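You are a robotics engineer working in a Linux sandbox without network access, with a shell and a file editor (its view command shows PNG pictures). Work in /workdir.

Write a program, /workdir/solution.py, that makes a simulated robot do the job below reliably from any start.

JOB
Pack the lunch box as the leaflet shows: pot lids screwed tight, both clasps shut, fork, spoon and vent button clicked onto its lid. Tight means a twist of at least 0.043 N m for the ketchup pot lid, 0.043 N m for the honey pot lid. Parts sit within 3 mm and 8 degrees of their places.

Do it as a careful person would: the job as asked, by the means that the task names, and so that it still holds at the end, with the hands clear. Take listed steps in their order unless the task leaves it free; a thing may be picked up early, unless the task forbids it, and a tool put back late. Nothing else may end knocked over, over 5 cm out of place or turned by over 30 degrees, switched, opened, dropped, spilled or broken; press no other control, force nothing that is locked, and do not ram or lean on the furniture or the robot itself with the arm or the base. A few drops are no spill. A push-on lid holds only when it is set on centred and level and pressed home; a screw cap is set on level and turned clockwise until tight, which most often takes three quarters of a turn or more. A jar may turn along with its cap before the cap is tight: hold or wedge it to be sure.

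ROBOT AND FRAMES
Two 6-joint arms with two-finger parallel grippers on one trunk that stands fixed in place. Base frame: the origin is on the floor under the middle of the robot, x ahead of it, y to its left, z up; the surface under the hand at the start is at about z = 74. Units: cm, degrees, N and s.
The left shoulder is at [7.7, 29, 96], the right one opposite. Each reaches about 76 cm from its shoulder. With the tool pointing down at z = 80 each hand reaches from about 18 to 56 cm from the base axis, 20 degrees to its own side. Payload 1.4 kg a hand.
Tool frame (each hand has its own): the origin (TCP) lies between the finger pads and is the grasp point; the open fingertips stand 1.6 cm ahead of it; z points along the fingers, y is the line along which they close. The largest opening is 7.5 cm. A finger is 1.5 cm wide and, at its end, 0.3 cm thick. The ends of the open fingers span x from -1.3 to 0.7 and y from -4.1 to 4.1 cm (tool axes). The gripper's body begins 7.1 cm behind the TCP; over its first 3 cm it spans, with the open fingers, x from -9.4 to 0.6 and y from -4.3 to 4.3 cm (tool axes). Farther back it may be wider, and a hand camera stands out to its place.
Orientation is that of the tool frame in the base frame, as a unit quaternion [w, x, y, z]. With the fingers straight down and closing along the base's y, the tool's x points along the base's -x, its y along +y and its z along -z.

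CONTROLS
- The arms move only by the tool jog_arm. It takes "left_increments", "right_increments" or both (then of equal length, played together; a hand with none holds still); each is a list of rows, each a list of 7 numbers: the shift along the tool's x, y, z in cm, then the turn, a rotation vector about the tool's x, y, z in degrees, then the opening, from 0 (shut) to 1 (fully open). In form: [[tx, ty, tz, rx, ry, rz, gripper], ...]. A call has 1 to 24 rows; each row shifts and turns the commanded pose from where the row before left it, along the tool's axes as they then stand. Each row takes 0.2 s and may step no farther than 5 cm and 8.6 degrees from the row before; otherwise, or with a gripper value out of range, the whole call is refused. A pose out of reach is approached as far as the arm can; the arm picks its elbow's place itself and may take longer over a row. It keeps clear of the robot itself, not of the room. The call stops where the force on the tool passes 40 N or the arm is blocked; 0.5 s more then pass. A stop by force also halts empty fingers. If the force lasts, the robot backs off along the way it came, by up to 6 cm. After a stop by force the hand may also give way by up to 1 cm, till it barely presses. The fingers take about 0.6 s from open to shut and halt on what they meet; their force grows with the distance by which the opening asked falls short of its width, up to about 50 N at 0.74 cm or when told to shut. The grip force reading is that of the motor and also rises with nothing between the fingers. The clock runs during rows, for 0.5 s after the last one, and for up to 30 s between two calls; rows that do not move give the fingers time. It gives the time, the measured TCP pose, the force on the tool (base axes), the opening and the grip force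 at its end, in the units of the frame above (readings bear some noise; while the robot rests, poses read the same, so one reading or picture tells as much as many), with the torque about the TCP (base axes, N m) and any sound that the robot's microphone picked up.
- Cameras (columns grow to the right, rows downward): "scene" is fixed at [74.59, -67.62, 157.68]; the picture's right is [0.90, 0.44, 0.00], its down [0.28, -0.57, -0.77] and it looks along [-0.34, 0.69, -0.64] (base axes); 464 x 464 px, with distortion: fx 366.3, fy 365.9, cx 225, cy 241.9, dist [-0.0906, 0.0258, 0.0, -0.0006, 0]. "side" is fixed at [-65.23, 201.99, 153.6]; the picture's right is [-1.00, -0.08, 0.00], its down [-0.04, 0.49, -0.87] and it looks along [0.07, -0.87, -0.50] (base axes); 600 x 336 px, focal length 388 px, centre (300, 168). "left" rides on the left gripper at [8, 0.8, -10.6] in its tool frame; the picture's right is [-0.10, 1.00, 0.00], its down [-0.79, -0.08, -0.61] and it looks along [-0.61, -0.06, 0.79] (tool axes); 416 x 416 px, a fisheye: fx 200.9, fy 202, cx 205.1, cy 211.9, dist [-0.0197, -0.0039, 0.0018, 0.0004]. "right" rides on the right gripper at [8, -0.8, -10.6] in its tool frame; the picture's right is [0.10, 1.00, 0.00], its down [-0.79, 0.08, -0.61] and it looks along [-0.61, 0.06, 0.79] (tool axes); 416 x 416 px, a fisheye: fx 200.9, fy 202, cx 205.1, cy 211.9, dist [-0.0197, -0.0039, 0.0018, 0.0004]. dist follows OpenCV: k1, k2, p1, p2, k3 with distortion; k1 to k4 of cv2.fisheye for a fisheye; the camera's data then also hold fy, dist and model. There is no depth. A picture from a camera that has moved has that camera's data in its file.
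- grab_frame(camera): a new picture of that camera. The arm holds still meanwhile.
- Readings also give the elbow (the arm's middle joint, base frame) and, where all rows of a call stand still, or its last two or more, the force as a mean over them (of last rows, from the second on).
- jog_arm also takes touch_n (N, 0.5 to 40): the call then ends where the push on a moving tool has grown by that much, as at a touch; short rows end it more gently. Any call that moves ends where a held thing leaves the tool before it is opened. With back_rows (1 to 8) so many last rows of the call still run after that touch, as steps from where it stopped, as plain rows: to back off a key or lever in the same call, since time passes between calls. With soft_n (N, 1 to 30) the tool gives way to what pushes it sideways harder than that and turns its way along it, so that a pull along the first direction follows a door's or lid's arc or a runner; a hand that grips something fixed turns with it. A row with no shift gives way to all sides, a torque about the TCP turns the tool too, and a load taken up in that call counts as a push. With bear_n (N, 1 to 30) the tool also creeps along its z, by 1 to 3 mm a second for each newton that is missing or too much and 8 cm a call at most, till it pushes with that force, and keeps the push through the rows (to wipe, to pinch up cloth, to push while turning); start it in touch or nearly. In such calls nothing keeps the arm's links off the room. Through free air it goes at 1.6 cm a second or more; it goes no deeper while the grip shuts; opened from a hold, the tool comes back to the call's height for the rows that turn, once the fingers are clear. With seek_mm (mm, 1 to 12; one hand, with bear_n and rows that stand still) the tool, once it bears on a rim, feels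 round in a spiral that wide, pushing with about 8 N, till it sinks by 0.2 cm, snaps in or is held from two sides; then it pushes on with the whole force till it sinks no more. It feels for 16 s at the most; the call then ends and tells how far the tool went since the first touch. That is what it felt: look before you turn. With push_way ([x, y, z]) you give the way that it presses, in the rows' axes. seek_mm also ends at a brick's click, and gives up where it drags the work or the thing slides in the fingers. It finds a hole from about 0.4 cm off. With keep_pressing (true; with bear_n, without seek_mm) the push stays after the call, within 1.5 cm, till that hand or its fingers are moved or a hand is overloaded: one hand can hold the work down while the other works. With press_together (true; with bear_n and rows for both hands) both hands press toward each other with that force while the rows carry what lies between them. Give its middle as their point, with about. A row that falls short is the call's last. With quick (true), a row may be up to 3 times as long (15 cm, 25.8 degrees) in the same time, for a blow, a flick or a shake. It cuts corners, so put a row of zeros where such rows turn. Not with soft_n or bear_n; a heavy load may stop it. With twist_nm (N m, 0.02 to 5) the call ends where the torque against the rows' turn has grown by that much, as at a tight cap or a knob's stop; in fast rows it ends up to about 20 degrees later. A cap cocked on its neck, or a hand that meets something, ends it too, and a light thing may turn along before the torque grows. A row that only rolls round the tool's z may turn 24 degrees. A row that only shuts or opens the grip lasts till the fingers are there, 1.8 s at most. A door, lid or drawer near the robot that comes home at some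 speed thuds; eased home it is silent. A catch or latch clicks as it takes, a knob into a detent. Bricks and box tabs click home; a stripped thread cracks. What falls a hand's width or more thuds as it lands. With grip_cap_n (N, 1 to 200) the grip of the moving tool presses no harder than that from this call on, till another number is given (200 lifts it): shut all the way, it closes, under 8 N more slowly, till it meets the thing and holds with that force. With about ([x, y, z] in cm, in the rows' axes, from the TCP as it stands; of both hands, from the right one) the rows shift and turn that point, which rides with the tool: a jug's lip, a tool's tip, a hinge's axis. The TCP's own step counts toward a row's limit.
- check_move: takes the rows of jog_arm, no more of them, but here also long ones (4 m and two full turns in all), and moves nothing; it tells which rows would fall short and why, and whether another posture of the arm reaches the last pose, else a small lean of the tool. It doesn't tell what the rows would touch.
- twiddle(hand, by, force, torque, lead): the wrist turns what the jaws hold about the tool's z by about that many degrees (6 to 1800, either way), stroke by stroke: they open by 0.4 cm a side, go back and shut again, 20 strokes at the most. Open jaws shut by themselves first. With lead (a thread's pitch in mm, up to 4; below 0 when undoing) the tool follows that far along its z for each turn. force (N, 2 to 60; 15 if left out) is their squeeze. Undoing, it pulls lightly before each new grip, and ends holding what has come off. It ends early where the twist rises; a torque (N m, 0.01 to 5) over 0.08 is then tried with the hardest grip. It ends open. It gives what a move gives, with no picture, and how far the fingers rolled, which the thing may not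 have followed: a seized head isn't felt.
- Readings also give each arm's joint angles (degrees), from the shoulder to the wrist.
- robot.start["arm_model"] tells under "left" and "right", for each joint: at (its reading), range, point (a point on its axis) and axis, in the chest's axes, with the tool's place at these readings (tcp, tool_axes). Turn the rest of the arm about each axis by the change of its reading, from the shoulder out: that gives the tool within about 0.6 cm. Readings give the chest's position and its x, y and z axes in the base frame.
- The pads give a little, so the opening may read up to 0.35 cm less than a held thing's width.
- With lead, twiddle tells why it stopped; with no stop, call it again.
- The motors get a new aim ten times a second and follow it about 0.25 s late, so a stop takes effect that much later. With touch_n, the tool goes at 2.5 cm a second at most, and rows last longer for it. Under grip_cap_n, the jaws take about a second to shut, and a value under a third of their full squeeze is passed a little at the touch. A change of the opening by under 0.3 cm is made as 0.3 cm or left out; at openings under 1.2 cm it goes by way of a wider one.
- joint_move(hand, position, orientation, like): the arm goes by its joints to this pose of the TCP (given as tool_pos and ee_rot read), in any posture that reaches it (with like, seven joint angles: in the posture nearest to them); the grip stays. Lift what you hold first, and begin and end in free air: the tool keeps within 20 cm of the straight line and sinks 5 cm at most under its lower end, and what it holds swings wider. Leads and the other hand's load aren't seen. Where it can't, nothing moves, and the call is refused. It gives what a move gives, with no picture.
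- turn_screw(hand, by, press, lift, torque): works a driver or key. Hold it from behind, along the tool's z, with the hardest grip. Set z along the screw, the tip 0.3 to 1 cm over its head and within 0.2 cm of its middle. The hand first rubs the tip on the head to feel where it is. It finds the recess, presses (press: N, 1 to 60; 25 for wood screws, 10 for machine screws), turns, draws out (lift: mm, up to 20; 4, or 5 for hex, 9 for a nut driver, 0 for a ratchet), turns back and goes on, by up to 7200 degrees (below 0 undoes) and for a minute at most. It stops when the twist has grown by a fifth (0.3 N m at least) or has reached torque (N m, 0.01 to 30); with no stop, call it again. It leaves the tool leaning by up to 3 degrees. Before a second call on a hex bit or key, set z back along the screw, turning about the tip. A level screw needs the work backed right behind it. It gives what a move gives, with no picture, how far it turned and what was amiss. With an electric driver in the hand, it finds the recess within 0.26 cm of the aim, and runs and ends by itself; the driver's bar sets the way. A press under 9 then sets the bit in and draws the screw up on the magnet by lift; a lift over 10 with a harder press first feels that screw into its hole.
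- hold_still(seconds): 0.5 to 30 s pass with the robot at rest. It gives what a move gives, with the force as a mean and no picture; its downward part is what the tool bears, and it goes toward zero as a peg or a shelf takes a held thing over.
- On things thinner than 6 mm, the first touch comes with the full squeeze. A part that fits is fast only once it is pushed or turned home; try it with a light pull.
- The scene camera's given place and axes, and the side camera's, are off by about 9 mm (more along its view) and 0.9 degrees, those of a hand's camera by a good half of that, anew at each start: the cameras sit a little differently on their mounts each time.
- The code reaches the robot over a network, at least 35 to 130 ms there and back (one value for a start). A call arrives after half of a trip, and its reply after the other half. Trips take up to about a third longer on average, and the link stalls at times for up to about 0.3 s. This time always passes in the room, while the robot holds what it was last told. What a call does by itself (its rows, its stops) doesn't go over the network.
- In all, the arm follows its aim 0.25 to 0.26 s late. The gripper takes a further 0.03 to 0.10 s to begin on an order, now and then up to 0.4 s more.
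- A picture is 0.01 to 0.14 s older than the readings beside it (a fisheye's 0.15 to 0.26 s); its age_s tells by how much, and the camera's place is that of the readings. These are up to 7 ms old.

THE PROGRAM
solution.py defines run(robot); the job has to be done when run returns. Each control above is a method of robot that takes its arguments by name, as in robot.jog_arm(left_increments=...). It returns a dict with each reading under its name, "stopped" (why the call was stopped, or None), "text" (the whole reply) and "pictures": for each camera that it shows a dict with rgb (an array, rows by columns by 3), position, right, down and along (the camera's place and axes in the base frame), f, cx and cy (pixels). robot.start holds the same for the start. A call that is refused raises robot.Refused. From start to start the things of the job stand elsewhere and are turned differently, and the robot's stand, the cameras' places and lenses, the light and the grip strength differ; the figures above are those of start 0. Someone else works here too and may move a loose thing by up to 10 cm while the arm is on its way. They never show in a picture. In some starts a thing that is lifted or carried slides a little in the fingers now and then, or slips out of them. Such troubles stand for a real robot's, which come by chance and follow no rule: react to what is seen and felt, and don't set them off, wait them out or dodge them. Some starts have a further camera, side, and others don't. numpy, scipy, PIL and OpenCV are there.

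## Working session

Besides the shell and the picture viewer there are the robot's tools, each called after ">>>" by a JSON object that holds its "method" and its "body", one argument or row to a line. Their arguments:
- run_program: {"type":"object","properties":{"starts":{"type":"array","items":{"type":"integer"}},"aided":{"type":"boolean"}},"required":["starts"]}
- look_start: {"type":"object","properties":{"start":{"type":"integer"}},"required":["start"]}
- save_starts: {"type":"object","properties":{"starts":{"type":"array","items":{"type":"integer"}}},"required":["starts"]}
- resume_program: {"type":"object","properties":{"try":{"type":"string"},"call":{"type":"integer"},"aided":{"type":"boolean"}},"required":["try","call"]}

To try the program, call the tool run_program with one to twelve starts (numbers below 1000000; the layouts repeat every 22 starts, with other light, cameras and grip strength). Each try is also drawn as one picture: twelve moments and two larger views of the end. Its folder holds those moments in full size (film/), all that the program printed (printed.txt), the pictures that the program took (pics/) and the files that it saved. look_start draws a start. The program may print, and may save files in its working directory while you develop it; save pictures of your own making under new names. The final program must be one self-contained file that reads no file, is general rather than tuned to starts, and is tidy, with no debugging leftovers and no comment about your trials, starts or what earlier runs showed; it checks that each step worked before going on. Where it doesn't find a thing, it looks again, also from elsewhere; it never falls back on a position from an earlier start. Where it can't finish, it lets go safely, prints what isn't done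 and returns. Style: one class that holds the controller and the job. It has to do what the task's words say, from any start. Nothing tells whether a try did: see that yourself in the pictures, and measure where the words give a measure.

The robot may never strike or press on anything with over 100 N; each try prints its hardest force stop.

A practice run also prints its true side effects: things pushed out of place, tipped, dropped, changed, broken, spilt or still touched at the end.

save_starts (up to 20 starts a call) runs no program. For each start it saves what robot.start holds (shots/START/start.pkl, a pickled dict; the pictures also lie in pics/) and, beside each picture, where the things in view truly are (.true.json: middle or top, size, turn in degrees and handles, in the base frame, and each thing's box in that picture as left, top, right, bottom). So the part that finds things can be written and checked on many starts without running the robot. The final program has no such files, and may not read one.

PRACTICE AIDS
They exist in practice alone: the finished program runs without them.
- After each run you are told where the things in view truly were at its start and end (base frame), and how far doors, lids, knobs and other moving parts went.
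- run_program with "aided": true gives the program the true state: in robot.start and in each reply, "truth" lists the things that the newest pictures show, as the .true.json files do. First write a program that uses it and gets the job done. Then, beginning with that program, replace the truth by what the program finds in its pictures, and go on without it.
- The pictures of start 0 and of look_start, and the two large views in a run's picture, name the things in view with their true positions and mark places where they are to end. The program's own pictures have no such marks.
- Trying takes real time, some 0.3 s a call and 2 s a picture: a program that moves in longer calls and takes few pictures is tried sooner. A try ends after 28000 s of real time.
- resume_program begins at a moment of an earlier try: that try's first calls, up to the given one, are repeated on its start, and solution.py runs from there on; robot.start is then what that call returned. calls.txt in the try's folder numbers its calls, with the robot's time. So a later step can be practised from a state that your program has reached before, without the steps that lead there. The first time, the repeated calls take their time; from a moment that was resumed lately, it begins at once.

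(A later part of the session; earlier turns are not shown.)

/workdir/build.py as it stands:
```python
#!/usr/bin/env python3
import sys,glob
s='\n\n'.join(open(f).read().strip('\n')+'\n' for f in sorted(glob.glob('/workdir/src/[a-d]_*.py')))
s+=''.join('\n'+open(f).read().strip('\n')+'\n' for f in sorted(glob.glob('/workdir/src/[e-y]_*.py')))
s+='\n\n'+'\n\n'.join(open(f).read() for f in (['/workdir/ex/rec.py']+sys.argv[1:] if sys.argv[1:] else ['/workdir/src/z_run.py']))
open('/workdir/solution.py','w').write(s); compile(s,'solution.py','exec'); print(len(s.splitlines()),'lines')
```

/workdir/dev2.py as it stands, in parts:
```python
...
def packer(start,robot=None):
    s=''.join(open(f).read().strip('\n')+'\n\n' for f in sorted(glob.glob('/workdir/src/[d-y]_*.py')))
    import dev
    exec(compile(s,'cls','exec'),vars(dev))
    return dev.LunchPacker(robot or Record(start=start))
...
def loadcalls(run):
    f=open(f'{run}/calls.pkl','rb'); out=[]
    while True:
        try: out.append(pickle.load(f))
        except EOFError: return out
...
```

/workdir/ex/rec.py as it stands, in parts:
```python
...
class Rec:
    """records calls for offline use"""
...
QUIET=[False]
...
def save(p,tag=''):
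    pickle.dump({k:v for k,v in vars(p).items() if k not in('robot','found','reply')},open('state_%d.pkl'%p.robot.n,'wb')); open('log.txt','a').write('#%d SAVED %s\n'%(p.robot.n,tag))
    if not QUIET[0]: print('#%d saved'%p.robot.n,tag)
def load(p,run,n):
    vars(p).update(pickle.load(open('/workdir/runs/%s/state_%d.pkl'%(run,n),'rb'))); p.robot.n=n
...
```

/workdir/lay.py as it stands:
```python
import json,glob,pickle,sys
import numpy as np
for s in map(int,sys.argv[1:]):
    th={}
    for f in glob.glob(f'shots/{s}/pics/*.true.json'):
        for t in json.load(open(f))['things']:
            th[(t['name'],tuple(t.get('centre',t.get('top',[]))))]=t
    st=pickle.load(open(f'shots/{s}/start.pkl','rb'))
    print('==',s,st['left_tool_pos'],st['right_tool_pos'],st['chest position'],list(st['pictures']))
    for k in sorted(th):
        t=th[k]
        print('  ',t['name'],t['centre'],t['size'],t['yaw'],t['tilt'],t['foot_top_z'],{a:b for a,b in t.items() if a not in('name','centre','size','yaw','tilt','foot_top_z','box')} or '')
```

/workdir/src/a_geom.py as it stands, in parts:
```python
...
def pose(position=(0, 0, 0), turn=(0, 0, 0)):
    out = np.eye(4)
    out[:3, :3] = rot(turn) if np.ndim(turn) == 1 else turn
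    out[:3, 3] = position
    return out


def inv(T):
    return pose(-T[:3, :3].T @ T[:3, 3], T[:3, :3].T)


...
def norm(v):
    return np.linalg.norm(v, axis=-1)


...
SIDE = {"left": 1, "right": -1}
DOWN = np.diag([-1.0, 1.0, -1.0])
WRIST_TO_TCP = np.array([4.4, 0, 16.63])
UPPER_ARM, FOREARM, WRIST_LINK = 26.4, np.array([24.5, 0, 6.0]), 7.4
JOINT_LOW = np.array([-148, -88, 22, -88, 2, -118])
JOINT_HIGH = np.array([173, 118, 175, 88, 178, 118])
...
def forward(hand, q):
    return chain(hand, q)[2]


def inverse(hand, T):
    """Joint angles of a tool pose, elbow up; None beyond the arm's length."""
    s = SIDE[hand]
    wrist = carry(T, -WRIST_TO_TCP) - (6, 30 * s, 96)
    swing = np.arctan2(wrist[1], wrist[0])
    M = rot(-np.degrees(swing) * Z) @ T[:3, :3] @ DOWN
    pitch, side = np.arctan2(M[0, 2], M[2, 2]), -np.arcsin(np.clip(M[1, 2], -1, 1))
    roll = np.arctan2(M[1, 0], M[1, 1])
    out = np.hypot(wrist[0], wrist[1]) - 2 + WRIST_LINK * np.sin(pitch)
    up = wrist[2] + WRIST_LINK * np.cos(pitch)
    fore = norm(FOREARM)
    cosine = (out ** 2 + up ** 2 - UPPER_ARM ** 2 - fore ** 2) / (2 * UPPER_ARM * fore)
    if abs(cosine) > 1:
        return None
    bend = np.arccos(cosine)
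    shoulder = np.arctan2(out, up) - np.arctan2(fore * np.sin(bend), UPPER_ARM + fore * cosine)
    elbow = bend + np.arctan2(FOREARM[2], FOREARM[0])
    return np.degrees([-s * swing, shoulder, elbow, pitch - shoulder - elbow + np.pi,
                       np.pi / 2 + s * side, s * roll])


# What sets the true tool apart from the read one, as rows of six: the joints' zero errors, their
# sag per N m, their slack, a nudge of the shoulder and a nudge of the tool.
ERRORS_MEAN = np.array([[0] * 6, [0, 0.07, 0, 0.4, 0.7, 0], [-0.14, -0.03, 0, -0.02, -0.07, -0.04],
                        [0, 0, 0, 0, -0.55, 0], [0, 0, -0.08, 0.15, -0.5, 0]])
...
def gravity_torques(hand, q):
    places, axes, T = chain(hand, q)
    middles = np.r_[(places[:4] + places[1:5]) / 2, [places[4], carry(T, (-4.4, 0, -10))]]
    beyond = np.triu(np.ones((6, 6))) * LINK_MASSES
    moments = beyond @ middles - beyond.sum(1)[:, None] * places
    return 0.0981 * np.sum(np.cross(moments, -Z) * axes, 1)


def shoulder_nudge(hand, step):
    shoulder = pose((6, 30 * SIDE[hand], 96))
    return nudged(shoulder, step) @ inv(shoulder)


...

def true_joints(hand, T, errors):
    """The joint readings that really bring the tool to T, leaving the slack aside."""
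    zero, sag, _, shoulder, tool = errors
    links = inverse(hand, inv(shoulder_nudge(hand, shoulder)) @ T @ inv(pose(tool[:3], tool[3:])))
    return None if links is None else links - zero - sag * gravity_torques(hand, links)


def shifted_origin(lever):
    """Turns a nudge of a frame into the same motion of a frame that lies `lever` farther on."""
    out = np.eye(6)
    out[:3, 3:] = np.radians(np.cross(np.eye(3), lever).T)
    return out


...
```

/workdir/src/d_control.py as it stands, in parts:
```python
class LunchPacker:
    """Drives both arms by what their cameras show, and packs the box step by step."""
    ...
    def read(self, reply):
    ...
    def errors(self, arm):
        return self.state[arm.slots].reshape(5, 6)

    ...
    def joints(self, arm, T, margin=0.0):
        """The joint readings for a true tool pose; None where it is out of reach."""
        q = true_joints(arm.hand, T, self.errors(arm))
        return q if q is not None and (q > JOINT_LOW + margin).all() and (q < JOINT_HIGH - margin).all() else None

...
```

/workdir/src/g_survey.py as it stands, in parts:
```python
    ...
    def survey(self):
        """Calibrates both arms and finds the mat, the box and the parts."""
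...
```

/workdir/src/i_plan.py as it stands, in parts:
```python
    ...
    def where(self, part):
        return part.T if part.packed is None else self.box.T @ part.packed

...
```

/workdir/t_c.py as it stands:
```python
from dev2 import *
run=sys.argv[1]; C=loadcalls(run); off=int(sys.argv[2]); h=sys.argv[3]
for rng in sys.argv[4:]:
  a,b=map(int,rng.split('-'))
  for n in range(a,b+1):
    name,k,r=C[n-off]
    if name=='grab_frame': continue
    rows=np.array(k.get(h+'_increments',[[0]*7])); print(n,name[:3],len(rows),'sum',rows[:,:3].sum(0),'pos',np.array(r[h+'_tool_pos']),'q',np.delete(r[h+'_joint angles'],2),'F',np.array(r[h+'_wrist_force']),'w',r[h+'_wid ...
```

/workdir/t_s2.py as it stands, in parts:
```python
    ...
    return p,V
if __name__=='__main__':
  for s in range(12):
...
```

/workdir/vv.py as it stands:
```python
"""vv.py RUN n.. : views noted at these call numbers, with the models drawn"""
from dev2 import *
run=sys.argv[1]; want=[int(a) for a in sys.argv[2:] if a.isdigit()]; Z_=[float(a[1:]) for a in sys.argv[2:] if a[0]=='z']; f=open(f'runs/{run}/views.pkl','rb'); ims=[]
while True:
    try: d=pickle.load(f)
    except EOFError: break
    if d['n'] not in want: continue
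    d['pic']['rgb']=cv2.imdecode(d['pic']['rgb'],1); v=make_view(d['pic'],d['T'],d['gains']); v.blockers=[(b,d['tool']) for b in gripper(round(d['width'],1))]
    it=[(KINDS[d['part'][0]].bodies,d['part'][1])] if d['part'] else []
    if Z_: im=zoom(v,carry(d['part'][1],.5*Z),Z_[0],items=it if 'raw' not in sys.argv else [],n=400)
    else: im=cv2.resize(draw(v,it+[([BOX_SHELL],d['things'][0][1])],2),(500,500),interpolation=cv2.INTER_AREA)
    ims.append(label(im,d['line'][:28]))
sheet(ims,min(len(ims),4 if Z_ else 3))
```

```bash
cd /workdir && ls runs runs/016_start3 && cat runs/016_start3/log.txt && python3 lay.py 3 && cat dev.py | head -40
```

```text
runs:
002_start1
004_start0
005_start0
006_start0
007_start0
008_start0
008_start3
008_start9
009_start0
010_start0
011_start0
012_start0
013_start0
013_start1
014_start10
014_start11
014_start2
014_start3
014_start4
014_start5
014_start6
014_start7
014_start8
014_start9
015_start3
016_start3

runs/016_start3:
calls.pkl
calls.txt
film
film.png
log.txt
pics
printed.txt
solution.py
state_114.pkl
state_131.pkl
state_146.pkl
views.pkl
#100 PLAN purple cup right 1.06 19.35 1.50 0.91
#102 locate purple cup [.18 -.04 .05 -.11 .09 1.01] 0.89 0.34
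#105 picked [.04 .09 .10 .03 -.16 .35] 0.34 11.90
#108 measure purple cup [-.01 -.04 .17 -.21 2.47 .00] 0.33 0.36
#111 down [.02 -.02 -.03 .11 -.02 -.11] 61.00
#114 locate purple cup [.14 -.18 .45 .04 .10 -1.25] 0.98 0.23
#114 END [.17 .13 .36 .01 -.06 -1.42] [.00 -3.50 .40 -2.00 .00]
#114 SAVED purple cup
#114 PLAN pink cup right 0.58 13.50 1.50 0.54
#117 locate pink cup [-.07 .01 .18 -.16 -.08 -.35] 0.97 0.30
#120 picked [1.04 .78 .43 1.35 -2.20 -.53] 0.42 10.10
#124 measure pink cup [-.25 .18 -.13 .98 5.44 -.18] 0.33 0.43
#128 down [-.02 -.05 -.11 .63 -.46 .39] 86.40
#131 locate pink cup [-.37 -.40 .40 .08 .05 -1.83] 0.98 0.35
#131 END [.40 -.46 .27 .64 -.33 -1.49] [.30 3.10 .40 103.0 .00]
#131 SAVED pink cup
#131 PLAN tomato right 2.09 21.00 1.50 0.17
#133 locate tomato [.30 .20 -.30 -.01 .01 2.87] 1.00 0.29
#137 picked [.05 .07 -.16 .43 -.21 .46] 2.68 5.40
#140 measure tomato [-.11 .08 .02 .45 1.14 -.28] 0.79 0.51
#143 down [-.03 -.06 -.03 .24 -.46 .01] 76.10
#146 locate tomato [-.42 -.09 .19 -.00 -.01 -1.61] 0.47 0.50
#146 END [.08 -.47 .13 .33 -.62 -1.65] [.10 3.10 .80 26.0 .00]
#146 SAVED tomato
#146 PLAN honey pot right 0.38 7.00 1.50 0.59
#148 locate honey pot [.07 .19 -.32 .10 -.08 -1.75] 0.90 0.38
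#151 picked [-.16 -.45 -.88 -.87 .16 -.24] 4.03 11.70
#154 measure honey pot [.16 -.00 -.33 -.44 .79 .17] 0.88 0.50
#161 measure honey pot [-.01 -.07 -.00 1.20 -.20 -.19] 0.85 0.45
#168 down [.03 .01 .55 .48 -2.15 .11] 89.31
#169 pressed 6 [-1.79 -.60 11.2]
#170 pressed [-.04 -.02 .61 .63 -2.25 .46] 89.47
#173 locate honey pot [-.74 -.34 -.07 .08 -.04 1.06] 0.82 0.31
== 3 [27.31, 1.83, 97.49] [29.42, -26.13, 102.06] [0.03, -0.0, 96.0] ['scene', 'right', 'left', 'side']
   cherry tomato [36.7, -27.5, 76.2] [3.0, 3.0, 2.8] -90.0 0 [74.8, 77.6] 
   divider [49.0, -33.7, 77.5] [0.4, 14.2, 4.5] -90.0 0 [75.3, 79.8] 
   divider [49.0, -29.3, 77.5] [0.4, 14.2, 4.5] -90.0 0 [75.3, 79.8] 
   egg bread finger [34.4, -40.9, 75.6] [3.5, 9.7, 1.6] -95.0 0 [74.8, 76.4] 
   egg bread finger [35.4, -47.2, 75.3] [3.5, 9.7, 1.6] -95.0 14 [74.0, 76.6] 
   honey pot [25.7, 8.2, 76.5] [4.1, 4.1, 3.4] 161.0 0 [74.8, 78.2] 
   honey pot lid [24.4, 19.1, 75.4] [4.3, 4.3, 1.2] -51.0 0 [74.8, 76.0] 
   ice pack [55.9, -47.4, 75.2] [4.2, 12.5, 1.4] 128.0 15 [74.0, 76.4] 
   ketchup pot [26.6, -24.2, 76.5] [4.1, 4.1, 3.4] 91.0 0 [74.8, 78.2] 
   ketchup pot lid [54.2, 11.2, 75.4] [4.3, 4.3, 1.2] -70.0 0 [74.8, 76.0] 
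   lunch box [48.5, -9.0, 77.6] [23.5, 15.0, 5.6] -90.0 0 [74.8, 80.4] 
   lunch box lid [45.6, 29.4, 76.1] [23.7, 15.2, 2.8] -76.0 3 [73.9, 78.3] 
   lunch fork [36.3, -1.0, 75.3] [11.4, 2.1, 1.1] -90.0 0 [74.8, 75.9] 
   pink snack cup [24.9, -16.5, 76.1] [5.6, 5.6, 2.6] -144.0 0 [74.8, 77.4] 
   purple snack cup [29.3, -31.8, 76.1] [5.6, 5.6, 2.6] -139.0 0 [74.8, 77.4] 
   round cheese [22.5, -2.5, 75.5] [3.4, 3.4, 2.0] -86.0 23 [73.8, 77.1] 
import os
os.environ["OMP_NUM_THREADS"]=os.environ["OPENBLAS_NUM_THREADS"]="1"
import glob,pickle,json,sys,os,time
for f in sorted(glob.glob('/workdir/src/[a-c]_*.py')): exec(compile(open(f).read(),f,'exec'))
np.set_printoptions(precision=2,suppress=True,linewidth=200)
def campose(p):
    u,_,v=np.linalg.svd(np.array([p['right'],p['down'],p['along']],float).T); return pose(p['position'],u@v)
def toolpose(r,h):
    q=r[h+'_ee_rot']; return pose(r[h+'_tool_pos'],Rotation.from_quat([*q[1:],q[0]]).as_matrix())
def runpics(run):
    L=pickle.load(open(f'{run}/log.pkl','rb'))
    return [(e[1],e[2]['pictures'][e[1]],e[3]) for e in L if e[0]=='pic']
def draw(view,items,sc=3,crop=None,pts=(),flip=True):
    im=cv2.resize(np.clip(view.rgb[...,::-1],0,255).astype(np.uint8),None,fx=sc,fy=sc,interpolation=cv2.INTER_CUBIC)
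    for bodies,T in items:
        l=outline(view,bodies,T,spacing=2.)
        if l is None: continue
        e,w=find_edges(view,l,2)
        for p,ee,ww in zip(l.pixels,e,w):
            cv2.circle(im,tuple(np.int32(((p+.5)*sc-.5)*16)),12 if sc<4 else 20,(255,255,255) if ww>.5 and abs(ee)<1 else (255,0,255),-1,cv2.LINE_AA,4)
    for P in pts:
        for p in project(view,np.array(P,float)): cv2.circle(im,tuple(np.int32(((p+.5)*sc-.5)*16)),14,(0,255,255),-1,cv2.LINE_AA,4)
    if crop is not None:
        x0,y0,x1,y1=[int(v) for v in crop]; o=np.zeros(((y1-y0)*sc,(x1-x0)*sc,3),np.uint8)
        a=im[max(y0,0)*sc:y1*sc,max(x0,0)*sc:x1*sc]; o[max(-y0,0)*sc:,max(-x0,0)*sc:][:a.shape[0],:a.shape[1]]=a; im=o
    return np.ascontiguousarray(im[::-1,::-1] if flip else im)
def sheet(ims,cols,out='/workdir/v/a.png'):
    ims=list(ims)
    while len(ims)%cols: ims.append(ims[0]*0)
    cv2.imwrite(out,np.vstack([np.hstack(ims[i:i+cols]) for i in range(0,len(ims),cols)]))
def label(im,t,y=22):
    cv2.putText(im,str(t),(4,y),0,.6,(0,0,0),4); cv2.putText(im,str(t),(4,y),0,.6,(255,255,255),1); return im
from scipy.spatial import cKDTree
def bundle(shape,par,obs,poses,spreads,reaches=(3,3,2,2),psig=0.3,fixed=(),quiet=False,prior=None):
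    """shape(par,arg)->bodies; obs: (view,group,arg); poses[group], spreads[group]"""
    par=dict(par); names=[k for k in par if k not in fixed]; p0=dict(par); prior=prior or dict(poses); poses=dict(poses); G=list(poses); n=len(names)
    for reach in reaches:
        cache={}
        def sh(k,arg):
            if (k,arg) not in cache: cache[k,arg]=shape({**par,k:par[k]+.02} if k else par,arg)
```

```bash
cd /workdir && python3 t_c.py runs/016_start3 100 left 132-146; python3 t_c.py runs/016_start3 100 right 115-131
```

```text
132 jog 1 sum [0 0 0] pos [24.77 38.37 98.94] q [-19.1  -5.8 108.   77.6  91.1 -18.9] F [ 0.5 -0.4  0.9] w 7.5 0.0 
134 jog 1 sum [0 0 0] pos [24.77 38.37 98.94] q [-19.1  -5.8 108.   77.6  91.1 -18.9] F [ 0.2 -0.6  0.7] w 7.5 0.0 
135 jog 1 sum [0 0 0] pos [24.77 38.37 98.94] q [-19.1  -5.8 108.   77.6  91.1 -18.9] F [-0.6  0.2 -0.3] w 7.5 0.1 
136 jog 1 sum [0 0 0] pos [24.77 38.37 98.94] q [-19.1  -5.8 108.   77.6  91.1 -18.9] F [ 0.3 -0.7 -0.1] w 7.5 0.1 
137 jog 1 sum [0 0 0] pos [24.77 38.37 98.94] q [-19.1  -5.8 108.   77.6  91.1 -18.9] F [ 0.7 -0.2  0.4] w 7.5 0.0 
138 jog 1 sum [0 0 0] pos [24.77 38.37 98.94] q [-19.1  -5.8 108.   77.6  91.1 -18.9] F [0.  0.  0.1] w 7.5 0.0 
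139 jog 1 sum [0 0 0] pos [24.77 38.37 98.94] q [-19.1  -5.8 108.   77.6  91.1 -18.9] F [-0.1  0.1  0.1] w 7.5 0.2 
141 jog 1 sum [0 0 0] pos [24.77 38.37 98.94] q [-19.1  -5.8 108.   77.6  91.1 -18.9] F [-0.6  0.9 -0.2] w 7.5 0.1 
142 jog 1 sum [0 0 0] pos [24.77 38.37 98.94] q [-19.1  -5.8 108.   77.6  91.1 -18.9] F [0. 0. 0.] w 7.5 0.1 
143 jog 1 sum [0 0 0] pos [24.77 38.37 98.94] q [-19.1  -5.8 108.   77.6  91.1 -18.9] F [ 0.3 -1.   0.4] w 7.5 0.1 
144 jog 1 sum [0 0 0] pos [24.77 38.37 98.94] q [-19.1  -5.8 108.   77.6  91.1 -18.9] F [-0.3 -0.3 -0.3] w 7.5 0.1 
145 jog 1 sum [0 0 0] pos [24.77 38.37 98.94] q [-19.1  -5.8 108.   77.6  91.1 -18.9] F [-0.6 -0.6  1.1] w 7.5 0.1 
115 jog 24 sum [16.75  2.3   3.2 ] pos [ 27.41 -14.35  83.84] q [ 28.4  22.8 113.1  57.9  91.9  68.9] F [ 5.6  1.4 -1.4] w 2.15 0.1 
116 jog 5 sum [ 0.58 -0.51  2.31] pos [ 26.47 -14.61  82.4 ] q [ 29.1  22.5 117.3  54.5  92.5  74.5] F [-0.4 -0.4  2. ] w 2.15 0.0 
118 jog 4 sum [0.03 1.09 4.46] pos [ 26.3  -14.51  77.82] q [ 29.5  29.2 120.3  45.1  92.6  75.4] F [ 0.6 -0.8  2.4] w 2.15 0.1 
119 jog 2 sum [-0.08  0.32  0.01] pos [ 26.5  -14.38  77.57] q [ 29.5  29.6 120.3  44.2  92.6  75.4] F [-0.4 -1.4  2.3] w 2.15 0.0 
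120 jog 6 sum [0. 0. 0.] pos [ 27.57 -13.76  77.9 ] q [ 29.4  28.9 119.5  43.3  92.4  75.9] F [0.1 0.3 1.4] w 0.42 10.1 
121 jog 4 sum [-0.04 -0.6  -4.43] pos [ 27.1  -14.04  81.56] q [ 29.4  24.1 116.9  52.4  92.5  75.8] F [ 0.8 -0.6 -3.2] w 0.4 9.7 
122 jog 24 sum [-15.38  -1.95  -3.09] pos [ 45.4  -10.29  84.66] q [ 32.5  41.5  78.8  52.5  94.1 -50. ] F [ 0.1 -0.4  1.1] w 0.4 9.8 
123 jog 10 sum [ 0.21 -3.07  1.67] pos [ 48.86 -10.16  83.74] q [ 31.5  42.4  80.6  46.4  94.2 -75.4] F [0.1 0.8 0.5] w 0.4 9.2 
125 jog 8 sum [0.33 0.95 6.2 ] pos [ 49.07 -10.18  78.09] q [ 29.   46.5  86.3  35.4  87.3 -78. ] F [-0.5  0.8  5.3] w 0.44 10.7 
126 jog 2 sum [ 0.24 -0.94 -0.1 ] pos [49.92 -9.97 77.96] q [ 29.   46.9  86.3  33.   88.2 -77.9] F [-4.  -0.7  3.8] w 0.42 10.5 
127 jog 2 sum [ 0.22  0.73 -0.06] pos [ 49.88 -10.02  77.96] q [ 29.   46.9  86.3  33.2  88.3 -78.1] F [-2.3 -0.6  3. ] w 0.42 10.5 
128 jog 2 sum [-0.    0.07  0.  ] pos [ 49.8  -10.08  77.92] q [ 29.   46.9  86.4  33.2  88.3 -77.9] F [0.8 2.  3.4] w 0.44 11.2 
129 jog 4 sum [0. 0. 0.] pos [ 49.72 -10.2   77.8 ] q [ 28.9  47.   86.4  33.3  88.3 -77.7] F [-1.2  0.5  2.1] w 1.23 0.0 
130 jog 8 sum [-0.7  -1.49 -5.95] pos [ 49.11 -10.49  82.13] q [ 28.9  43.   82.3  43.7  88.3 -77.7] F [-0.7  0.3 -1.4] w 1.23 0.1 
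```

```bash
cd /workdir && python3 - <<'E'
from dev2 import *
C=loadcalls('runs/016_start3')
for n in (105,120,151,170,171):
    print(n,C[n-100][0],{k:v for k,v in C[n-100][1].items() if 'incr' not in k},C[n-100][2]['text'][:900],'\n')
E
python3 t_c.py runs/016_start3 100 right 103-106 149-172; python3 vv.py 016_start3 108 124 117 131 z8
```

```text
105 jog_arm {'grip_cap_n': 10} clock: 164.3
left_tool_pos: [24.75, 38.36, 98.92]
left_ee_rot: [-0.003, -0.002, 1.0, 0.01]
left_wrist_force: [0.9, -0.3, -1.4]
left_mean force: [0.48, -0.2, -0.37]
left_torque: [0.03, -0.05, 0.01]
left_width: 7.5
left_grasp_force: 0.0
left_joint angles: [-19.1, -5.7, 0.0, 108.0, 77.6, 91.1, -18.9]
left_elbow: [5.4, 29.8, 122.31]
right_tool_pos: [30.23, -34.24, 77.29]
right_ee_rot: [0.081, -0.231, 0.959, 0.142]
right_wrist_force: [-1.1, 0.0, 2.1]
right_mean force: [-1.0, -0.43, 2.25]
right_torque: [-0.04, 0.03, -0.05]
right_width: 0.34
right_grasp_force: 11.9
right_joint angles: [-15.8, 20.7, 0.0, 132.9, 26.2, 71.2, -42.8]
right_elbow: [16.9, -33.1, 120.69]
right joints allow a turn about the tool's z of: [170.0, -70.0]
chest position: [0.03, -0.0, 96.0]
chest axes: [[1.0, 0.0, 0.0], [0.0, 1.0, 0.0], [0.0, 0.0, 1.0]] 

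120 jog_arm {'grip_cap_n': 10} clock: 190.9
left_tool_pos: [24.77, 38.37, 98.94]
left_ee_rot: [-0.002, -0.002, 1.0, 0.01]
left_wrist_force: [-0.1, 1.2, -0.1]
left_mean force: [0.28, -0.09, -0.26]
left_torque: [-0.02, -0.05, -0.02]
left_width: 7.5
left_grasp_force: 0.0
left_joint angles: [-19.1, -5.8, 0.0, 108.0, 77.6, 91.1, -18.9]
left_elbow: [5.4, 29.8, 122.31]
right_tool_pos: [27.57, -13.76, 77.9]
right_ee_rot: [-0.045, 0.39, 0.915, -0.094]
right_wrist_force: [0.1, 0.3, 1.4]
right_mean force: [-0.1, -1.04, 2.74]
right_torque: [0.05, -0.07, -0.05]
right_width: 0.42
right_grasp_force: 10.1
right_joint angles: [29.4, 28.9, 0.0, 119.5, 43.3, 92.4, 75.9]
right_elbow: [18.91, -22.7, 119.09]
right joints allow a turn about the tool's z of: [40.0, -200.0]
chest position: [0.03, -0.0, 96.0]
chest axes: [[1.0, 0.0, 0.0], [0.0, 1.0, 0.0], [0.0, 0.0, 1.0]]
stops so far: 1, the hardest at 40 N
stopped in row 4 (right hand): the  

151 jog_arm {'grip_cap_n': 15} clock: 245.0
left_tool_pos: [24.77, 38.37, 98.94]
left_ee_rot: [-0.002, -0.002, 1.0, 0.01]
left_wrist_force: [0.7, -0.2, 0.1]
left_mean force: [0.07, -0.08, 0.08]
left_torque: [0.01, 0.01, 0.0]
left_width: 7.5
left_grasp_force: 0.1
left_joint angles: [-19.1, -5.8, 0.0, 108.0, 77.6, 91.1, -18.9]
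left_elbow: [5.4, 29.8, 122.31]
right_tool_pos: [25.53, 7.9, 77.01]
right_ee_rot: [0.041, -0.595, 0.802, 0.031]
right_wrist_force: [-0.5, -0.6, 1.3]
right_mean force: [-0.64, -0.84, 0.84]
right_torque: [0.06, 0.01, 0.01]
right_width: 4.03
right_grasp_force: 11.7
right_joint angles: [63.3, 49.7, 0.0, 81.6, 42.8, 88.9, -9.8]
right_elbow: [15.88, -10.19, 113.1]
right joints allow a turn about the tool's z of: [130.0, -50.0]
chest position: [0.03, -0.0, 96.0]
chest axes: [[1.0, 0.0, 0.0], [0.0, 1.0, 0.0], [0.0, 0.0, 1.0]]
stops so far: 1, the hardest at 40 N 

170 jog_arm {} clock: 268.3
left_tool_pos: [24.77, 38.37, 98.94]
left_ee_rot: [-0.002, -0.002, 1.0, 0.01]
left_wrist_force: [0.2, -0.2, -0.3]
left_torque: [0.02, 0.02, -0.02]
left_width: 7.5
left_grasp_force: 0.2
left_joint angles: [-19.1, -5.8, 0.0, 108.0, 77.6, 91.1, -18.9]
left_elbow: [5.4, 29.8, 122.31]
right_tool_pos: [44.26, -16.41, 77.53]
right_ee_rot: [0.056, 0.113, 0.992, -0.024]
right_wrist_force: [3.2, 1.5, 3.3]
right_torque: [0.05, 0.05, 0.04]
right_width: 4.03
right_grasp_force: 11.9
right_joint angles: [18.5, 44.8, 0.0, 89.5, 41.0, 95.2, 31.3]
right_elbow: [25.5, -23.5, 114.7]
right joints allow a turn about the tool's z of: [80.0, -150.0]
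chest position: [0.02, -0.0, 96.0]
chest axes: [[1.0, 0.0, 0.0001], [0.0, 1.0, 0.0], [-0.0001, 0.0, 1.0]]
stops so far: 1, the hardest at 40 N 

171 jog_arm {'grip_cap_n': 200} clock: 274.5
left_tool_pos: [24.77, 38.37, 98.94]
left_ee_rot: [-0.002, -0.002, 1.0, 0.01]
left_wrist_force: [-0.2, -0.2, -0.4]
left_mean force: [0.08, 0.1, -0.02]
left_torque: [0.0, -0.05, 0.02]
left_width: 7.5
left_grasp_force: 0.1
left_joint angles: [-19.1, -5.8, 0.0, 108.0, 77.6, 91.1, -18.9]
left_elbow: [5.4, 29.8, 122.31]
right_tool_pos: [44.29, -16.48, 77.58]
right_ee_rot: [0.057, 0.107, 0.992, -0.024]
right_wrist_force: [2.1, 0.6, 3.3]
right_mean force: [2.17, 0.91, 3.96]
right_torque: [0.0, -0.11, 0.15]
right_width: 4.26
right_grasp_force: 0.1
right_joint angles: [18.4, 44.7, 0.0, 89.5, 40.9, 95.2, 30.5]
right_elbow: [25.5, -23.5, 114.7]
right joints allow a turn about the tool's z of: [80.0, -150.0]
chest position: [0.02, -0.0, 96.0]
chest axes: [[1.0, 0.0, 0.0001], [0.0, 1.0, 0.0], [-0.0001, 0.0, 1.0]]
stops so far: 1, the hardest at 40 N 

103 jog 4 sum [ 0.76 -0.97  4.56] pos [ 30.1  -34.15  77.38] q [-15.8  20.6 132.8  26.7  71.1 -42.6] F [-0.7 -0.4  1.7] w 2.03 0.0 
104 jog 2 sum [-0.17 -0.17  0.03] pos [ 30.14 -34.19  77.32] q [-15.8  20.7 132.9  26.3  71.1 -42.7] F [-0.6 -0.7  2.3] w 2.03 0.1 
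105 jog 6 sum [0. 0. 0.] pos [ 30.23 -34.24  77.29] q [-15.8  20.7 132.9  26.2  71.2 -42.8] F [-1.1  0.   2.1] w 0.34 11.9 
106 jog 4 sum [-1.51  0.73 -4.5 ] pos [ 30.26 -34.25  81.28] q [-15.8  14.4 129.4  36.6  71.2 -43. ] F [-1.   0.3 -3.1] w 0.34 12.2 
149 jog 4 sum [ 0.46 -0.5   5.07] pos [25.17  7.87 77.29] q [63.3 49.6 81.3 43.9 87.9 -9.9] F [-0.8  1.6  2.2] w 5.89 0.1 
150 jog 2 sum [-0.32 -0.28  0.05] pos [25.43  7.94 77.04] q [63.4 49.7 81.6 42.9 88.7 -9.8] F [0.2 2.4 1.1] w 5.89 0.1 
151 jog 6 sum [0. 0. 0.] pos [25.53  7.9  77.01] q [63.3 49.7 81.6 42.8 88.9 -9.8] F [-0.5 -0.6  1.3] w 4.03 11.7 
152 jog 4 sum [-0.29  0.14 -4.35] pos [25.15  7.15 80.18] q [63.3 46.5 79.8 49.7 88.8 -9.9] F [-0.7 -0.5 -2.5] w 4.03 12.7 
153 jog 23 sum [ -1.98 -27.21  -1.15] pos [ 43.68 -16.89  83.3 ] q [17.5 39.8 84.2 53.4 93.7 30.7] F [ 0.3 -0.2  0.6] w 4.03 12.3 
155 jog 8 sum [0.48 0.73 5.95] pos [ 44.08 -16.47  77.64] q [18.1 44.9 89.  41.9 94.2 30.9] F [-0.6  0.2  3.7] w 4.03 11.8 
156 jog 2 sum [-0.29  0.06  0.06] pos [ 44.17 -16.39  77.6 ] q [18.2 44.9 89.1 41.6 94.5 31.2] F [1.9 0.2 4.4] w 4.03 11.2 
157 jog 2 sum [-0.19  0.01  0.04] pos [ 44.2  -16.42  77.59] q [18.2 44.9 89.1 41.6 94.6 31.2] F [0.8 1.5 4.2] w 4.03 11.7 
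158 jog 2 sum [-0.15  0.04  0.03] pos [ 44.29 -16.46  77.52] q [18.3 44.9 89.3 41.1 95.  31.2] F [1.3 1.4 5.6] w 4.03 12.0 
159 jog 2 sum [-0.03  0.02  0.01] pos [ 44.29 -16.46  77.53] q [18.3 44.9 89.3 41.1 95.  31.2] F [1.4 2.  4.4] w 4.03 11.7 
160 jog 2 sum [-0.03  0.02  0.01] pos [ 44.3  -16.46  77.52] q [18.3 44.9 89.3 41.1 95.  31.2] F [2.4 0.  3.7] w 4.03 12.5 
162 jog 2 sum [-0.    0.03 -0.  ] pos [ 44.31 -16.47  77.52] q [18.3 44.9 89.3 41.1 95.  31.2] F [1.9 1.1 4.4] w 4.03 12.5 
163 jog 2 sum [-0.    0.03  0.  ] pos [ 44.3  -16.45  77.52] q [18.3 44.9 89.3 41.1 95.1 31.3] F [ 1.2 -0.2  4.5] w 4.03 11.8 
164 jog 2 sum [-0.    0.03  0.  ] pos [ 44.31 -16.47  77.52] q [18.3 44.9 89.3 41.1 95.1 31.4] F [-0.7 -0.1  3.5] w 4.03 12.1 
165 jog 2 sum [-0.    0.02  0.  ] pos [ 44.31 -16.46  77.52] q [18.3 44.9 89.3 41.1 95.1 31.4] F [0.5 1.1 4.9] w 4.03 11.9 
166 jog 2 sum [-0.    0.02  0.  ] pos [ 44.31 -16.45  77.52] q [18.3 44.9 89.3 41.1 95.1 31.4] F [1.5 0.  3.8] w 4.03 11.6 
167 jog 2 sum [ 0.4  -0.19  0.69] pos [ 44.3  -16.49  77.49] q [18.3 45.  89.3 41.1 95.1 31.5] F [-2.2 -0.6  7. ] w 4.03 11.2 
168 jog 2 sum [ 0.33 -0.15  0.58] pos [ 44.29 -16.52  77.45] q [18.3 45.  89.3 41.1 95.1 31.5] F [-1.9 -2.   8.2] w 4.03 11.5 
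169 jog 6 sum [ 1.07 -0.69  0.37] pos [ 44.25 -16.54  77.42] q [18.3 45.  89.5 40.9 95.2 31.3] F [-1.8  0.2 11.1] w 4.03 11.8 
170 jog 2 sum [-1.21  0.6  -1.94] pos [ 44.26 -16.41  77.53] q [18.5 44.8 89.5 41.  95.2 31.3] F [3.2 1.5 3.3] w 4.03 11.9 
171 jog 4 sum [0. 0. 0.] pos [ 44.29 -16.48  77.58] q [18.4 44.7 89.5 40.9 95.2 30.5] F [2.1 0.6 3.3] w 4.26 0.1 
172 jog 8 sum [-1.11 -0.04 -6.41] pos [ 43.68 -16.79  82.38] q [18.5 40.4 85.2 51.6 95.6 30.2] F [ 0.1 -0.4 -1.6] w 4.83 0.0 
```

View /workdir/v/a.png

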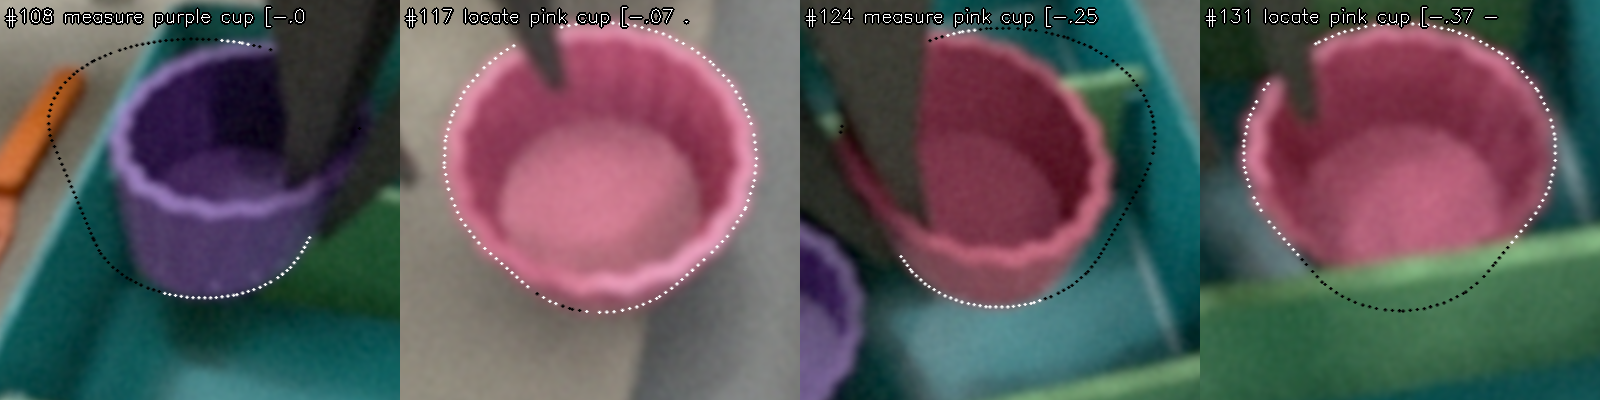

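```bash
cd /workdir && for d in runs/014_start*; do echo $d $(stat -c '%y' $d/solution.py $d/calls.pkl $d/film.png | cut -c12-19); done; python3 - <<'E'
from dev2 import *
C=loadcalls('runs/016_start3')
print(C[20][2]['text'][850:])
for s in (2,3,4,5):
    C=loadcalls(f'runs/014_start{s}'); print([c[2].get('wall') for c in (C[1],C[-1])])
E
nproc; cat runs/016_start3/calls.txt | tail -3 | cut -c1-200
```

```text
runs/014_start10 21:21:02 21:21:42 00:00:00
runs/014_start11 21:20:37 21:21:20 00:00:00
runs/014_start2 21:20:49 21:21:30 00:00:00
runs/014_start3 21:21:01 21:21:42 00:00:00
runs/014_start4 21:20:50 21:21:30 00:00:00
runs/014_start5 21:20:37 21:21:19 00:00:00
runs/014_start6 21:20:37 21:21:18 00:00:00
runs/014_start7 21:20:50 21:21:32 00:00:00
runs/014_start8 21:20:49 21:21:31 00:00:00
runs/014_start9 21:20:37 21:21:19 00:00:00
ardest at 40 N
stopped in row 4 (right hand): the force on the tool passed its limit at 40 N (the readings are from after the stop); the commanded pose is now the measured one
[None, None]
[None, None]
[None, None]
[None, None]
2
171 274.5 s jog_arm
172 276.6 s jog_arm
173 276.7 s grab_frame
```

```bash
cd /workdir && cat > t_lead.py <<'E'
from dev2 import *
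def replay(run,state=None):
    C=loadcalls(run); p=packer(C[0][2]); 
    if state:
        S=pickle.load(open(state,'rb'))
        for a,b in zip(p.arms,S['arms']): a.aim=b.aim
    out=[]
    for n,(name,k,r) in enumerate(C[1:],1):
        if name!='jog_arm': continue
        q0=[a.q.copy() for a in p.arms]; p.read(r)
        for a,qq in zip(p.arms,q0):
            rows=k.get(a.hand+'_increments')
            if not rows: continue
            T=forward(a.hand,a.aim); path=[a.aim]
            for row in rows: T=T@pose(row[:3],row[3:6]); path.append(inverse(a.hand,T))
            if r['stopped']: a.aim=a.q.copy(); continue
            a.aim=path[-1]; path=np.array(path); d=np.diff(path,axis=0); mv=np.where(np.abs(d).max(1)>1e-3)[0]
            if len(mv): out.append((n,a.hand,a.q,a.aim-a.q,a.q-qq,d[mv[-1]],len(d)-1-mv[-1],len(mv),r[a.hand+'_grasp_force']))
    return out
if __name__=='__main__':
  for n,h,q,lead,dq,last,rest,cnt,g in replay('runs/016_start3','runs/015_start3/state_100.pkl'):
    if cnt>2: print(n+100,h[0],'q2 %.0f'%q[1],'lead',lead,'last',last,rest,cnt)
E
python3 t_lead.py
```

```text
101 r q2 12 lead [-0.37  0.93  0.43 -0.61 -0.5  -0.49] last [ 0.    3.69  1.73 -3.93  0.    0.  ] 2 17
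103 r q2 21 lead [ 0.08  0.65  0.41 -0.51 -0.31 -0.49] last [-0.    1.83  0.61 -2.44  0.   -0.  ] 0 4
106 r q2 14 lead [ 0.06 -1.23  0.07 -0.16 -0.42 -0.05] last [ 0.   -1.07 -0.61  1.67  0.    0.  ] 0 4
107 r q2 59 lead [ 0.08  0.72 -0.32 -0.44 -0.06 -0.61] last [-0.    0.    2.16 -2.14  0.   -0.  ] 2 19
109 r q2 59 lead [-0.43  0.67  0.36 -0.4  -0.67 -0.52] last [-0.08  0.19  0.96 -1.45 -0.12 -0.  ] 2 6
113 r q2 56 lead [-0.16 -0.94 -0.46  0.19 -0.37 -0.35] last [ 0.   -0.24 -0.79  1.03  0.    0.  ] 2 6
115 r q2 23 lead [ 0.12 -0.75  0.56 -0.53  0.36  0.38] last [ 0.4  -1.08  1.48 -0.1   0.5   3.26] 0 24
116 r q2 22 lead [ 0.28  0.99  0.3  -0.53  0.57  0.51] last [-0.    3.34  1.38 -3.28  0.    0.  ] 2 3
118 r q2 29 lead [ 0.03  0.91  0.47 -0.9   0.54  0.17] last [-0.    1.59  0.49 -2.08  0.    0.  ] 0 4
121 r q2 24 lead [ 0.02 -1.66 -0.5  -0.25 -0.02  0.08] last [-0.   -0.91 -0.55  1.46  0.    0.  ] 0 4
122 r q2 42 lead [-0.08 -0.12 -0.73 -0.54  0.24 -0.41] last [ 0.09  0.2  -0.16 -0.96  0.13 -5.4 ] 0 24
123 r q2 42 lead [-0.26 -0.06 -0.34 -0.77  0.24 -0.21] last [ 0.    0.46  0.71 -1.13  0.    0.  ] 2 8
125 r q2 46 lead [-0.56  0.76 -0.32 -1.57 -0.26 -0.17] last [-0.27  0.48  0.39 -1.18 -0.64 -0.22] 2 6
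130 r q2 43 lead [-0.28 -2.03 -0.39 -0.6   0.42  0.38] last [ 0.   -0.44 -0.52  0.96  0.    0.  ] 2 6
132 r q2 11 lead [-0.13  0.18  0.36 -1.44 -0.81  1.11] last [ 0.    3.92  1.82 -4.31  0.    0.  ] 2 22
134 r q2 20 lead [ 0.52  0.18  0.41 -1.6  -0.87  0.69] last [-0.    2.33  0.69 -3.03  0.   -0.  ] 0 4
138 r q2 14 lead [ 0.16 -1.15 -0.73 -0.49 -0.43  0.65] last [ 0.   -1.16 -0.56  1.73  0.    0.  ] 0 4
139 r q2 49 lead [ 0.07  0.11 -0.74 -0.96 -0.61 -0.28] last [-0.    0.32  1.73 -1.95  0.    0.  ] 2 15
141 r q2 52 lead [-0.47  0.34  0.49 -1.79 -0.76  0.38] last [-0.    0.48  0.71 -1.68 -0.14 -0.  ] 2 5
145 r q2 49 lead [-0.25 -2.22 -0.33 -0.5   0.15  0.36] last [-0.   -0.38 -0.63  1.01 -0.   -0.  ] 2 6
147 r q2 44 lead [ 0.07  0.61 -0.48 -0.63  1.53  0.57] last [ 0.    0.71  2.09 -2.69  0.   -0.  ] 2 14
149 r q2 50 lead [-0.45 -0.08 -0.23 -0.37  1.19  0.22] last [ 0.    1.16  0.72 -1.88  0.    0.  ] 0 4
152 r q2 47 lead [-0.42 -1.51 -1.31  0.16  0.54  0.26] last [-0.2  -0.61 -0.56  1.17  0.    0.  ] 0 4
153 r q2 40 lead [-0.39  0.    0.05 -0.7  -0.15  0.69] last [ 0.    0.44  1.64 -1.97  0.    0.  ] 2 21
155 r q2 45 lead [ 0.01  0.42  0.22 -0.79  0.12  0.48] last [-0.    0.55  0.34 -1.12  0.    0.  ] 2 6
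169 r q2 45 lead [-0.04  2.41  1.13 -0.7   0.19  0.3 ] last [ 0.    0.25  0.13 -0.07  0.04  0.01] 2 4
172 r q2 40 lead [-0.19 -1.91 -0.65 -0.27 -0.4   0.73] last [ 0.   -0.45 -0.57  1.02  0.    0.  ] 2 6
```

```bash
cd /workdir && cat ex/e4.py; cat runs/012_start0/printed.txt | cut -c1-220 | head -30; cat t_s3.py
```

```text
def run(robot):
    R=Rec(robot); p=LunchPacker(R); L,A=p.arms
    p.state,(L.mount,A.mount),BT=pickle.load(open('/workdir/cal0.pkl','rb'))
    p.go(L,pose((24,40,100),tool_axes()))
    def rep(t,arm=A): print(t,p.tool(arm)[:3,3],'w',arm.width,'lead',arm.aim-arm.q,'F',arm.force,p.reply['stopped'])
    G=BT@pose((0,-7.33,3.0+TIP),tool_axes(180,20)); print(p.joints(A,G))
    A.opening=3
    p.go(A,moved(G,8*Z),moved(G,4*Z)); p.go(A,G,pace=1); rep('at wall')
    p.grip(A,0,40); rep('shut'); print(p.reply['text'])
    p.go(A,moved(G,(0,0,1.5)),pace=.5); rep('lift'); R.grab_frame(camera='right'); R.grab_frame(camera='scene')
    p.go(A,moved(G,(0,0,5)),pace=1); rep('lift');  R.grab_frame(camera='scene')
    H=nudged(G,(6,3,5,0,0,10)); H=nudged(G,(3,-1,5,0,0,0)); H=nudged(G,(6,-1,5,0,0,0)); print(p.joints(A,H))
    p.go(A,H,pace=1); rep('moved'); p.go(A,moved(H,-5.2*Z),pace=.7); rep('down'); p.grip(A,3); p.go(A,moved(H,4*Z),pace=1); R.grab_frame(camera='scene')
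    p.go(A,pose((24,-40,100),tool_axes()))
[ 38.61  53.63  68.81  45.42  74.68 -40.63]
at wall [43.51  2.97 79.51] w 3.01 lead [ 0.25  0.65  0.77 -0.73 -0.19  0.49] F [0.3 0.1 2.5] None
shut [43.26  2.93 79.44] w 0.88 lead [ 0.26  0.62  0.7  -1.2   0.28  0.64] F [-0.57 -0.83  2.65] None
clock: 13.0
left_tool_pos: [24.72, 39.76, 99.83]
left_ee_rot: [0.01, 0.01, 1.0, -0.012]
left_wrist_force: [-0.9, -1.4, -1.6]
left_mean force: [-1.17, -1.56, -0.77]
left_torque: [0.06, 0.04, 0.02]
left_width: 7.49
left_grasp_force: 0.2
left_joint angles: [-23.9, -5.1, 0.0, 105.1, 79.5, 88.2, -25.0]
left_elbow: [5.7, 29.9, 122.3]
right_tool_pos: [42.88, 1.9, 79.22]
right_ee_rot: [0.102, -0.641, 0.748, 0.138]
right_wrist_force: [-3.2, -2.8, 2.7]
right_mean force: [-0.57, -0.83, 2.65]
right_torque: [0.14, -0.18, 0.16]
right_width: 0.88
right_grasp_force: 36.7
right_joint angles: [38.7, 53.8, 0.0, 68.6, 46.2, 73.9, -40.8]
right_elbow: [24.21, -15.39, 111.61]
right joints allow a turn about the tool's z of: [160.0, -70.0]
chest position: [-0.0, -0.01, 96.01]
chest axes: [[1.0, 0.0, 0.0001], [0.0, 1.0, 0.0], [-0.0001, 0.0, 1.0]]
lift [42.99  2.85 80.07] w 0.84 lead [ 0.06 -1.91 -0.17 -0.31  1.02  0.5 ] F [ 2.6  1.5 -3. ] None
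lift [42.73  2.3  83.08] w 0.84 lead [-0.18 -1.86 -1.2  -0.49  0.47  0.04] F [ 0.7  1.  -3.9] None
[ 33.59  67.14  31.25  70.71  73.6  -45.7 ]
moved [48.79  1.38 83.4 ] w 0.84 lead [-0.23 -0.4  -0.4  -1.23 -0.44 -0.68] F [-8.3 -4.1 -2.8] None
down [48.84  1.49 79.48] w 0.84 lead [-0.21  0.91  0.83 -2.83 -0.11 -0.28] F [-4.1 -1.6  3.2] None
from dev2 import *
for s in map(int,sys.argv[1:]):
    p,V=ready(s); t=time.time(); p.find_mat(V); T0=tpose(s,'lunch box'); r=p.ring_end(V)
    if r<0: p.box.T=p.box.T@pose(turn=180*Z)
    G=T0@inv(p.box.T)
    print('==',s,'mat',p.mat[:2,3],round(heading(p.mat),1),'ring %.2f yaw err %.0f'%(r,wrapped(heading(p.box.T)-heading(T0))))
    for v in V: v.blockers+=[(BOX_SHELL,p.box.T)]
    C=p.search(NEEDED,V,[p.box]); o=[]
    tr=[(TN.get(t['name'],t['name']),t) for t in truth_of(s)]
    for c in C:
        T=G@c.T; m=carry(T,KINDS[c.name].size[2]/2*Z); ts=[t for n,t in tr if n==c.name]
        rival,rn=max([(f.rating,f.name) for f in p.found if not any(f.name==k.name and norm(f.T[:2,3]-k.T[:2,3])<1 and abs(wrapped(heading(f.T)-heading(k.T),KINDS[f.name].period or 1))<10 for k in C) and (overlaps(c,f.name,f.T) or (f.name==c.name and not any(overlaps(k,f.name,f.T) for k in C)))]+[(0,'')])
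        e=''
        if ts:
            t_=min(ts,key=lambda t:norm(m-t['centre'])); d=m-t_['centre']; per=KINDS[c.name].period
            dy=wrapped(heading(T)-t_['yaw']-90*(c.name in('ice pack','bread','divider')),per) if per else 0
            if norm(d[:2])>.8 or abs(d[2])>.4 or abs(dy)>3 or abs(lean(T)-t_['tilt'])>5: e=' ERR%s y%.0f t%.0f/%d'%(d.round(1),dy,lean(T),t_['tilt'])
        if e or c.rating<.6 or c.rating-rival<.15: o.append('%s %.2f/%s %.2f%s'%(c.name,c.rating,rn,rival,e))
    miss=list(NEEDED); [miss.remove(c.name) for c in C]
    print('  ','; '.join(o),'MISSING',miss,'t %.1f'%(time.time()-t))
```

```bash
cd /workdir
python3 - <<'E'
import re
s=open('src/a_geom.py').read()
a=s.index('def inverse(hand, T):'); b=s.index('# What sets the true tool apart')
s=s[:a]+'''def inverse(hand, T):
    """Joint angles of one or many tool poses, elbow up; not a number beyond the arm's length."""
    s = SIDE[hand]
    x, y, z = np.moveaxis(T[..., :3, 3] - T[..., :3, :3] @ WRIST_TO_TCP - (6, 30 * s, 96), -1, 0)
    swing = np.arctan2(y, x)
    first, second, third = np.moveaxis(T[..., :3, :3] @ DOWN, (-2, -1), (0, 1))
    outward, across = np.cos(swing) * first + np.sin(swing) * second, np.cos(swing) * second - np.sin(swing) * first
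    pitch, side = np.arctan2(outward[2], third[2]), -np.arcsin(np.clip(across[2], -1, 1))
    roll = np.arctan2(across[0], across[1])
    out, up = np.hypot(x, y) - 2 + WRIST_LINK * np.sin(pitch), z + WRIST_LINK * np.cos(pitch)
    fore = norm(FOREARM)
    cosine = (out ** 2 + up ** 2 - UPPER_ARM ** 2 - fore ** 2) / (2 * UPPER_ARM * fore)
    bend = np.arccos(np.where(np.abs(cosine) <= 1, cosine, np.nan))
    shoulder = np.arctan2(out, up) - np.arctan2(fore * np.sin(bend), UPPER_ARM + fore * cosine)
    elbow = bend + np.arctan2(FOREARM[2], FOREARM[0])
    return np.degrees(np.stack([-s * swing, shoulder, elbow, pitch - shoulder - elbow + np.pi,
                                np.pi / 2 + s * side, s * roll], -1))


def allowed(q, margin=0.0):
    return ((q > JOINT_LOW + margin) & (q < JOINT_HIGH - margin)).all(-1)


'''+s[b:]
a=s.index('def true_joints'); b=s.index('def shifted_origin')
s=s[:a]+'''def rough_joints(hand, T, errors):
    """The joint readings that really bring the tool to one or many poses, leaving sag and slack aside."""
    zero, _, _, shoulder, tool = errors
    return inverse(hand, inv(shoulder_nudge(hand, shoulder)) @ T @ inv(pose(tool[:3], tool[3:]))) - zero


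def true_joints(hand, T, errors):
    """The joint readings that really bring the tool to T, leaving the slack aside; None if it is too far."""
    q = rough_joints(hand, T, errors)
    return None if np.isnan(q).any() else q - errors[1] * gravity_torques(hand, q + errors[0])


'''+s[b:]
open('src/a_geom.py','w').write(s)
s=open('src/d_control.py').read()
s=s.replace("return q if q is not None and (q > JOINT_LOW + margin).all() and (q < JOINT_HIGH - margin).all() else None","return q if q is not None and allowed(q, margin) else None")
open('src/d_control.py','w').write(s)
E
cat > ex/e8.py <<'E'
def run(robot):
    robot=Rec(robot); p=LunchPacker(robot); QUIET[0]=True
    p.survey(); save(p,'survey'); print(len(p.parts))
E
python3 - <<'E'
from dev2 import *
q=np.array([20,40,80,50,85,30.])
for h in SIDE: print(inverse(h,forward(h,q)),inverse(h,np.array([[forward(h,q),pose((90,0,80))]])))
E
./build.py ex/e8.py
```

```text
[20. 40. 80. 50. 85. 30.] [[[ 20.    40.    80.    50.    85.    30.  ]
  [ 20.65    nan    nan    nan  90.   -20.65]]]
[20. 40. 80. 50. 85. 30.] [[[ 20.    40.    80.    50.    85.    30.  ]
  [ 20.65    nan    nan    nan  90.   -20.65]]]
1339 lines
```

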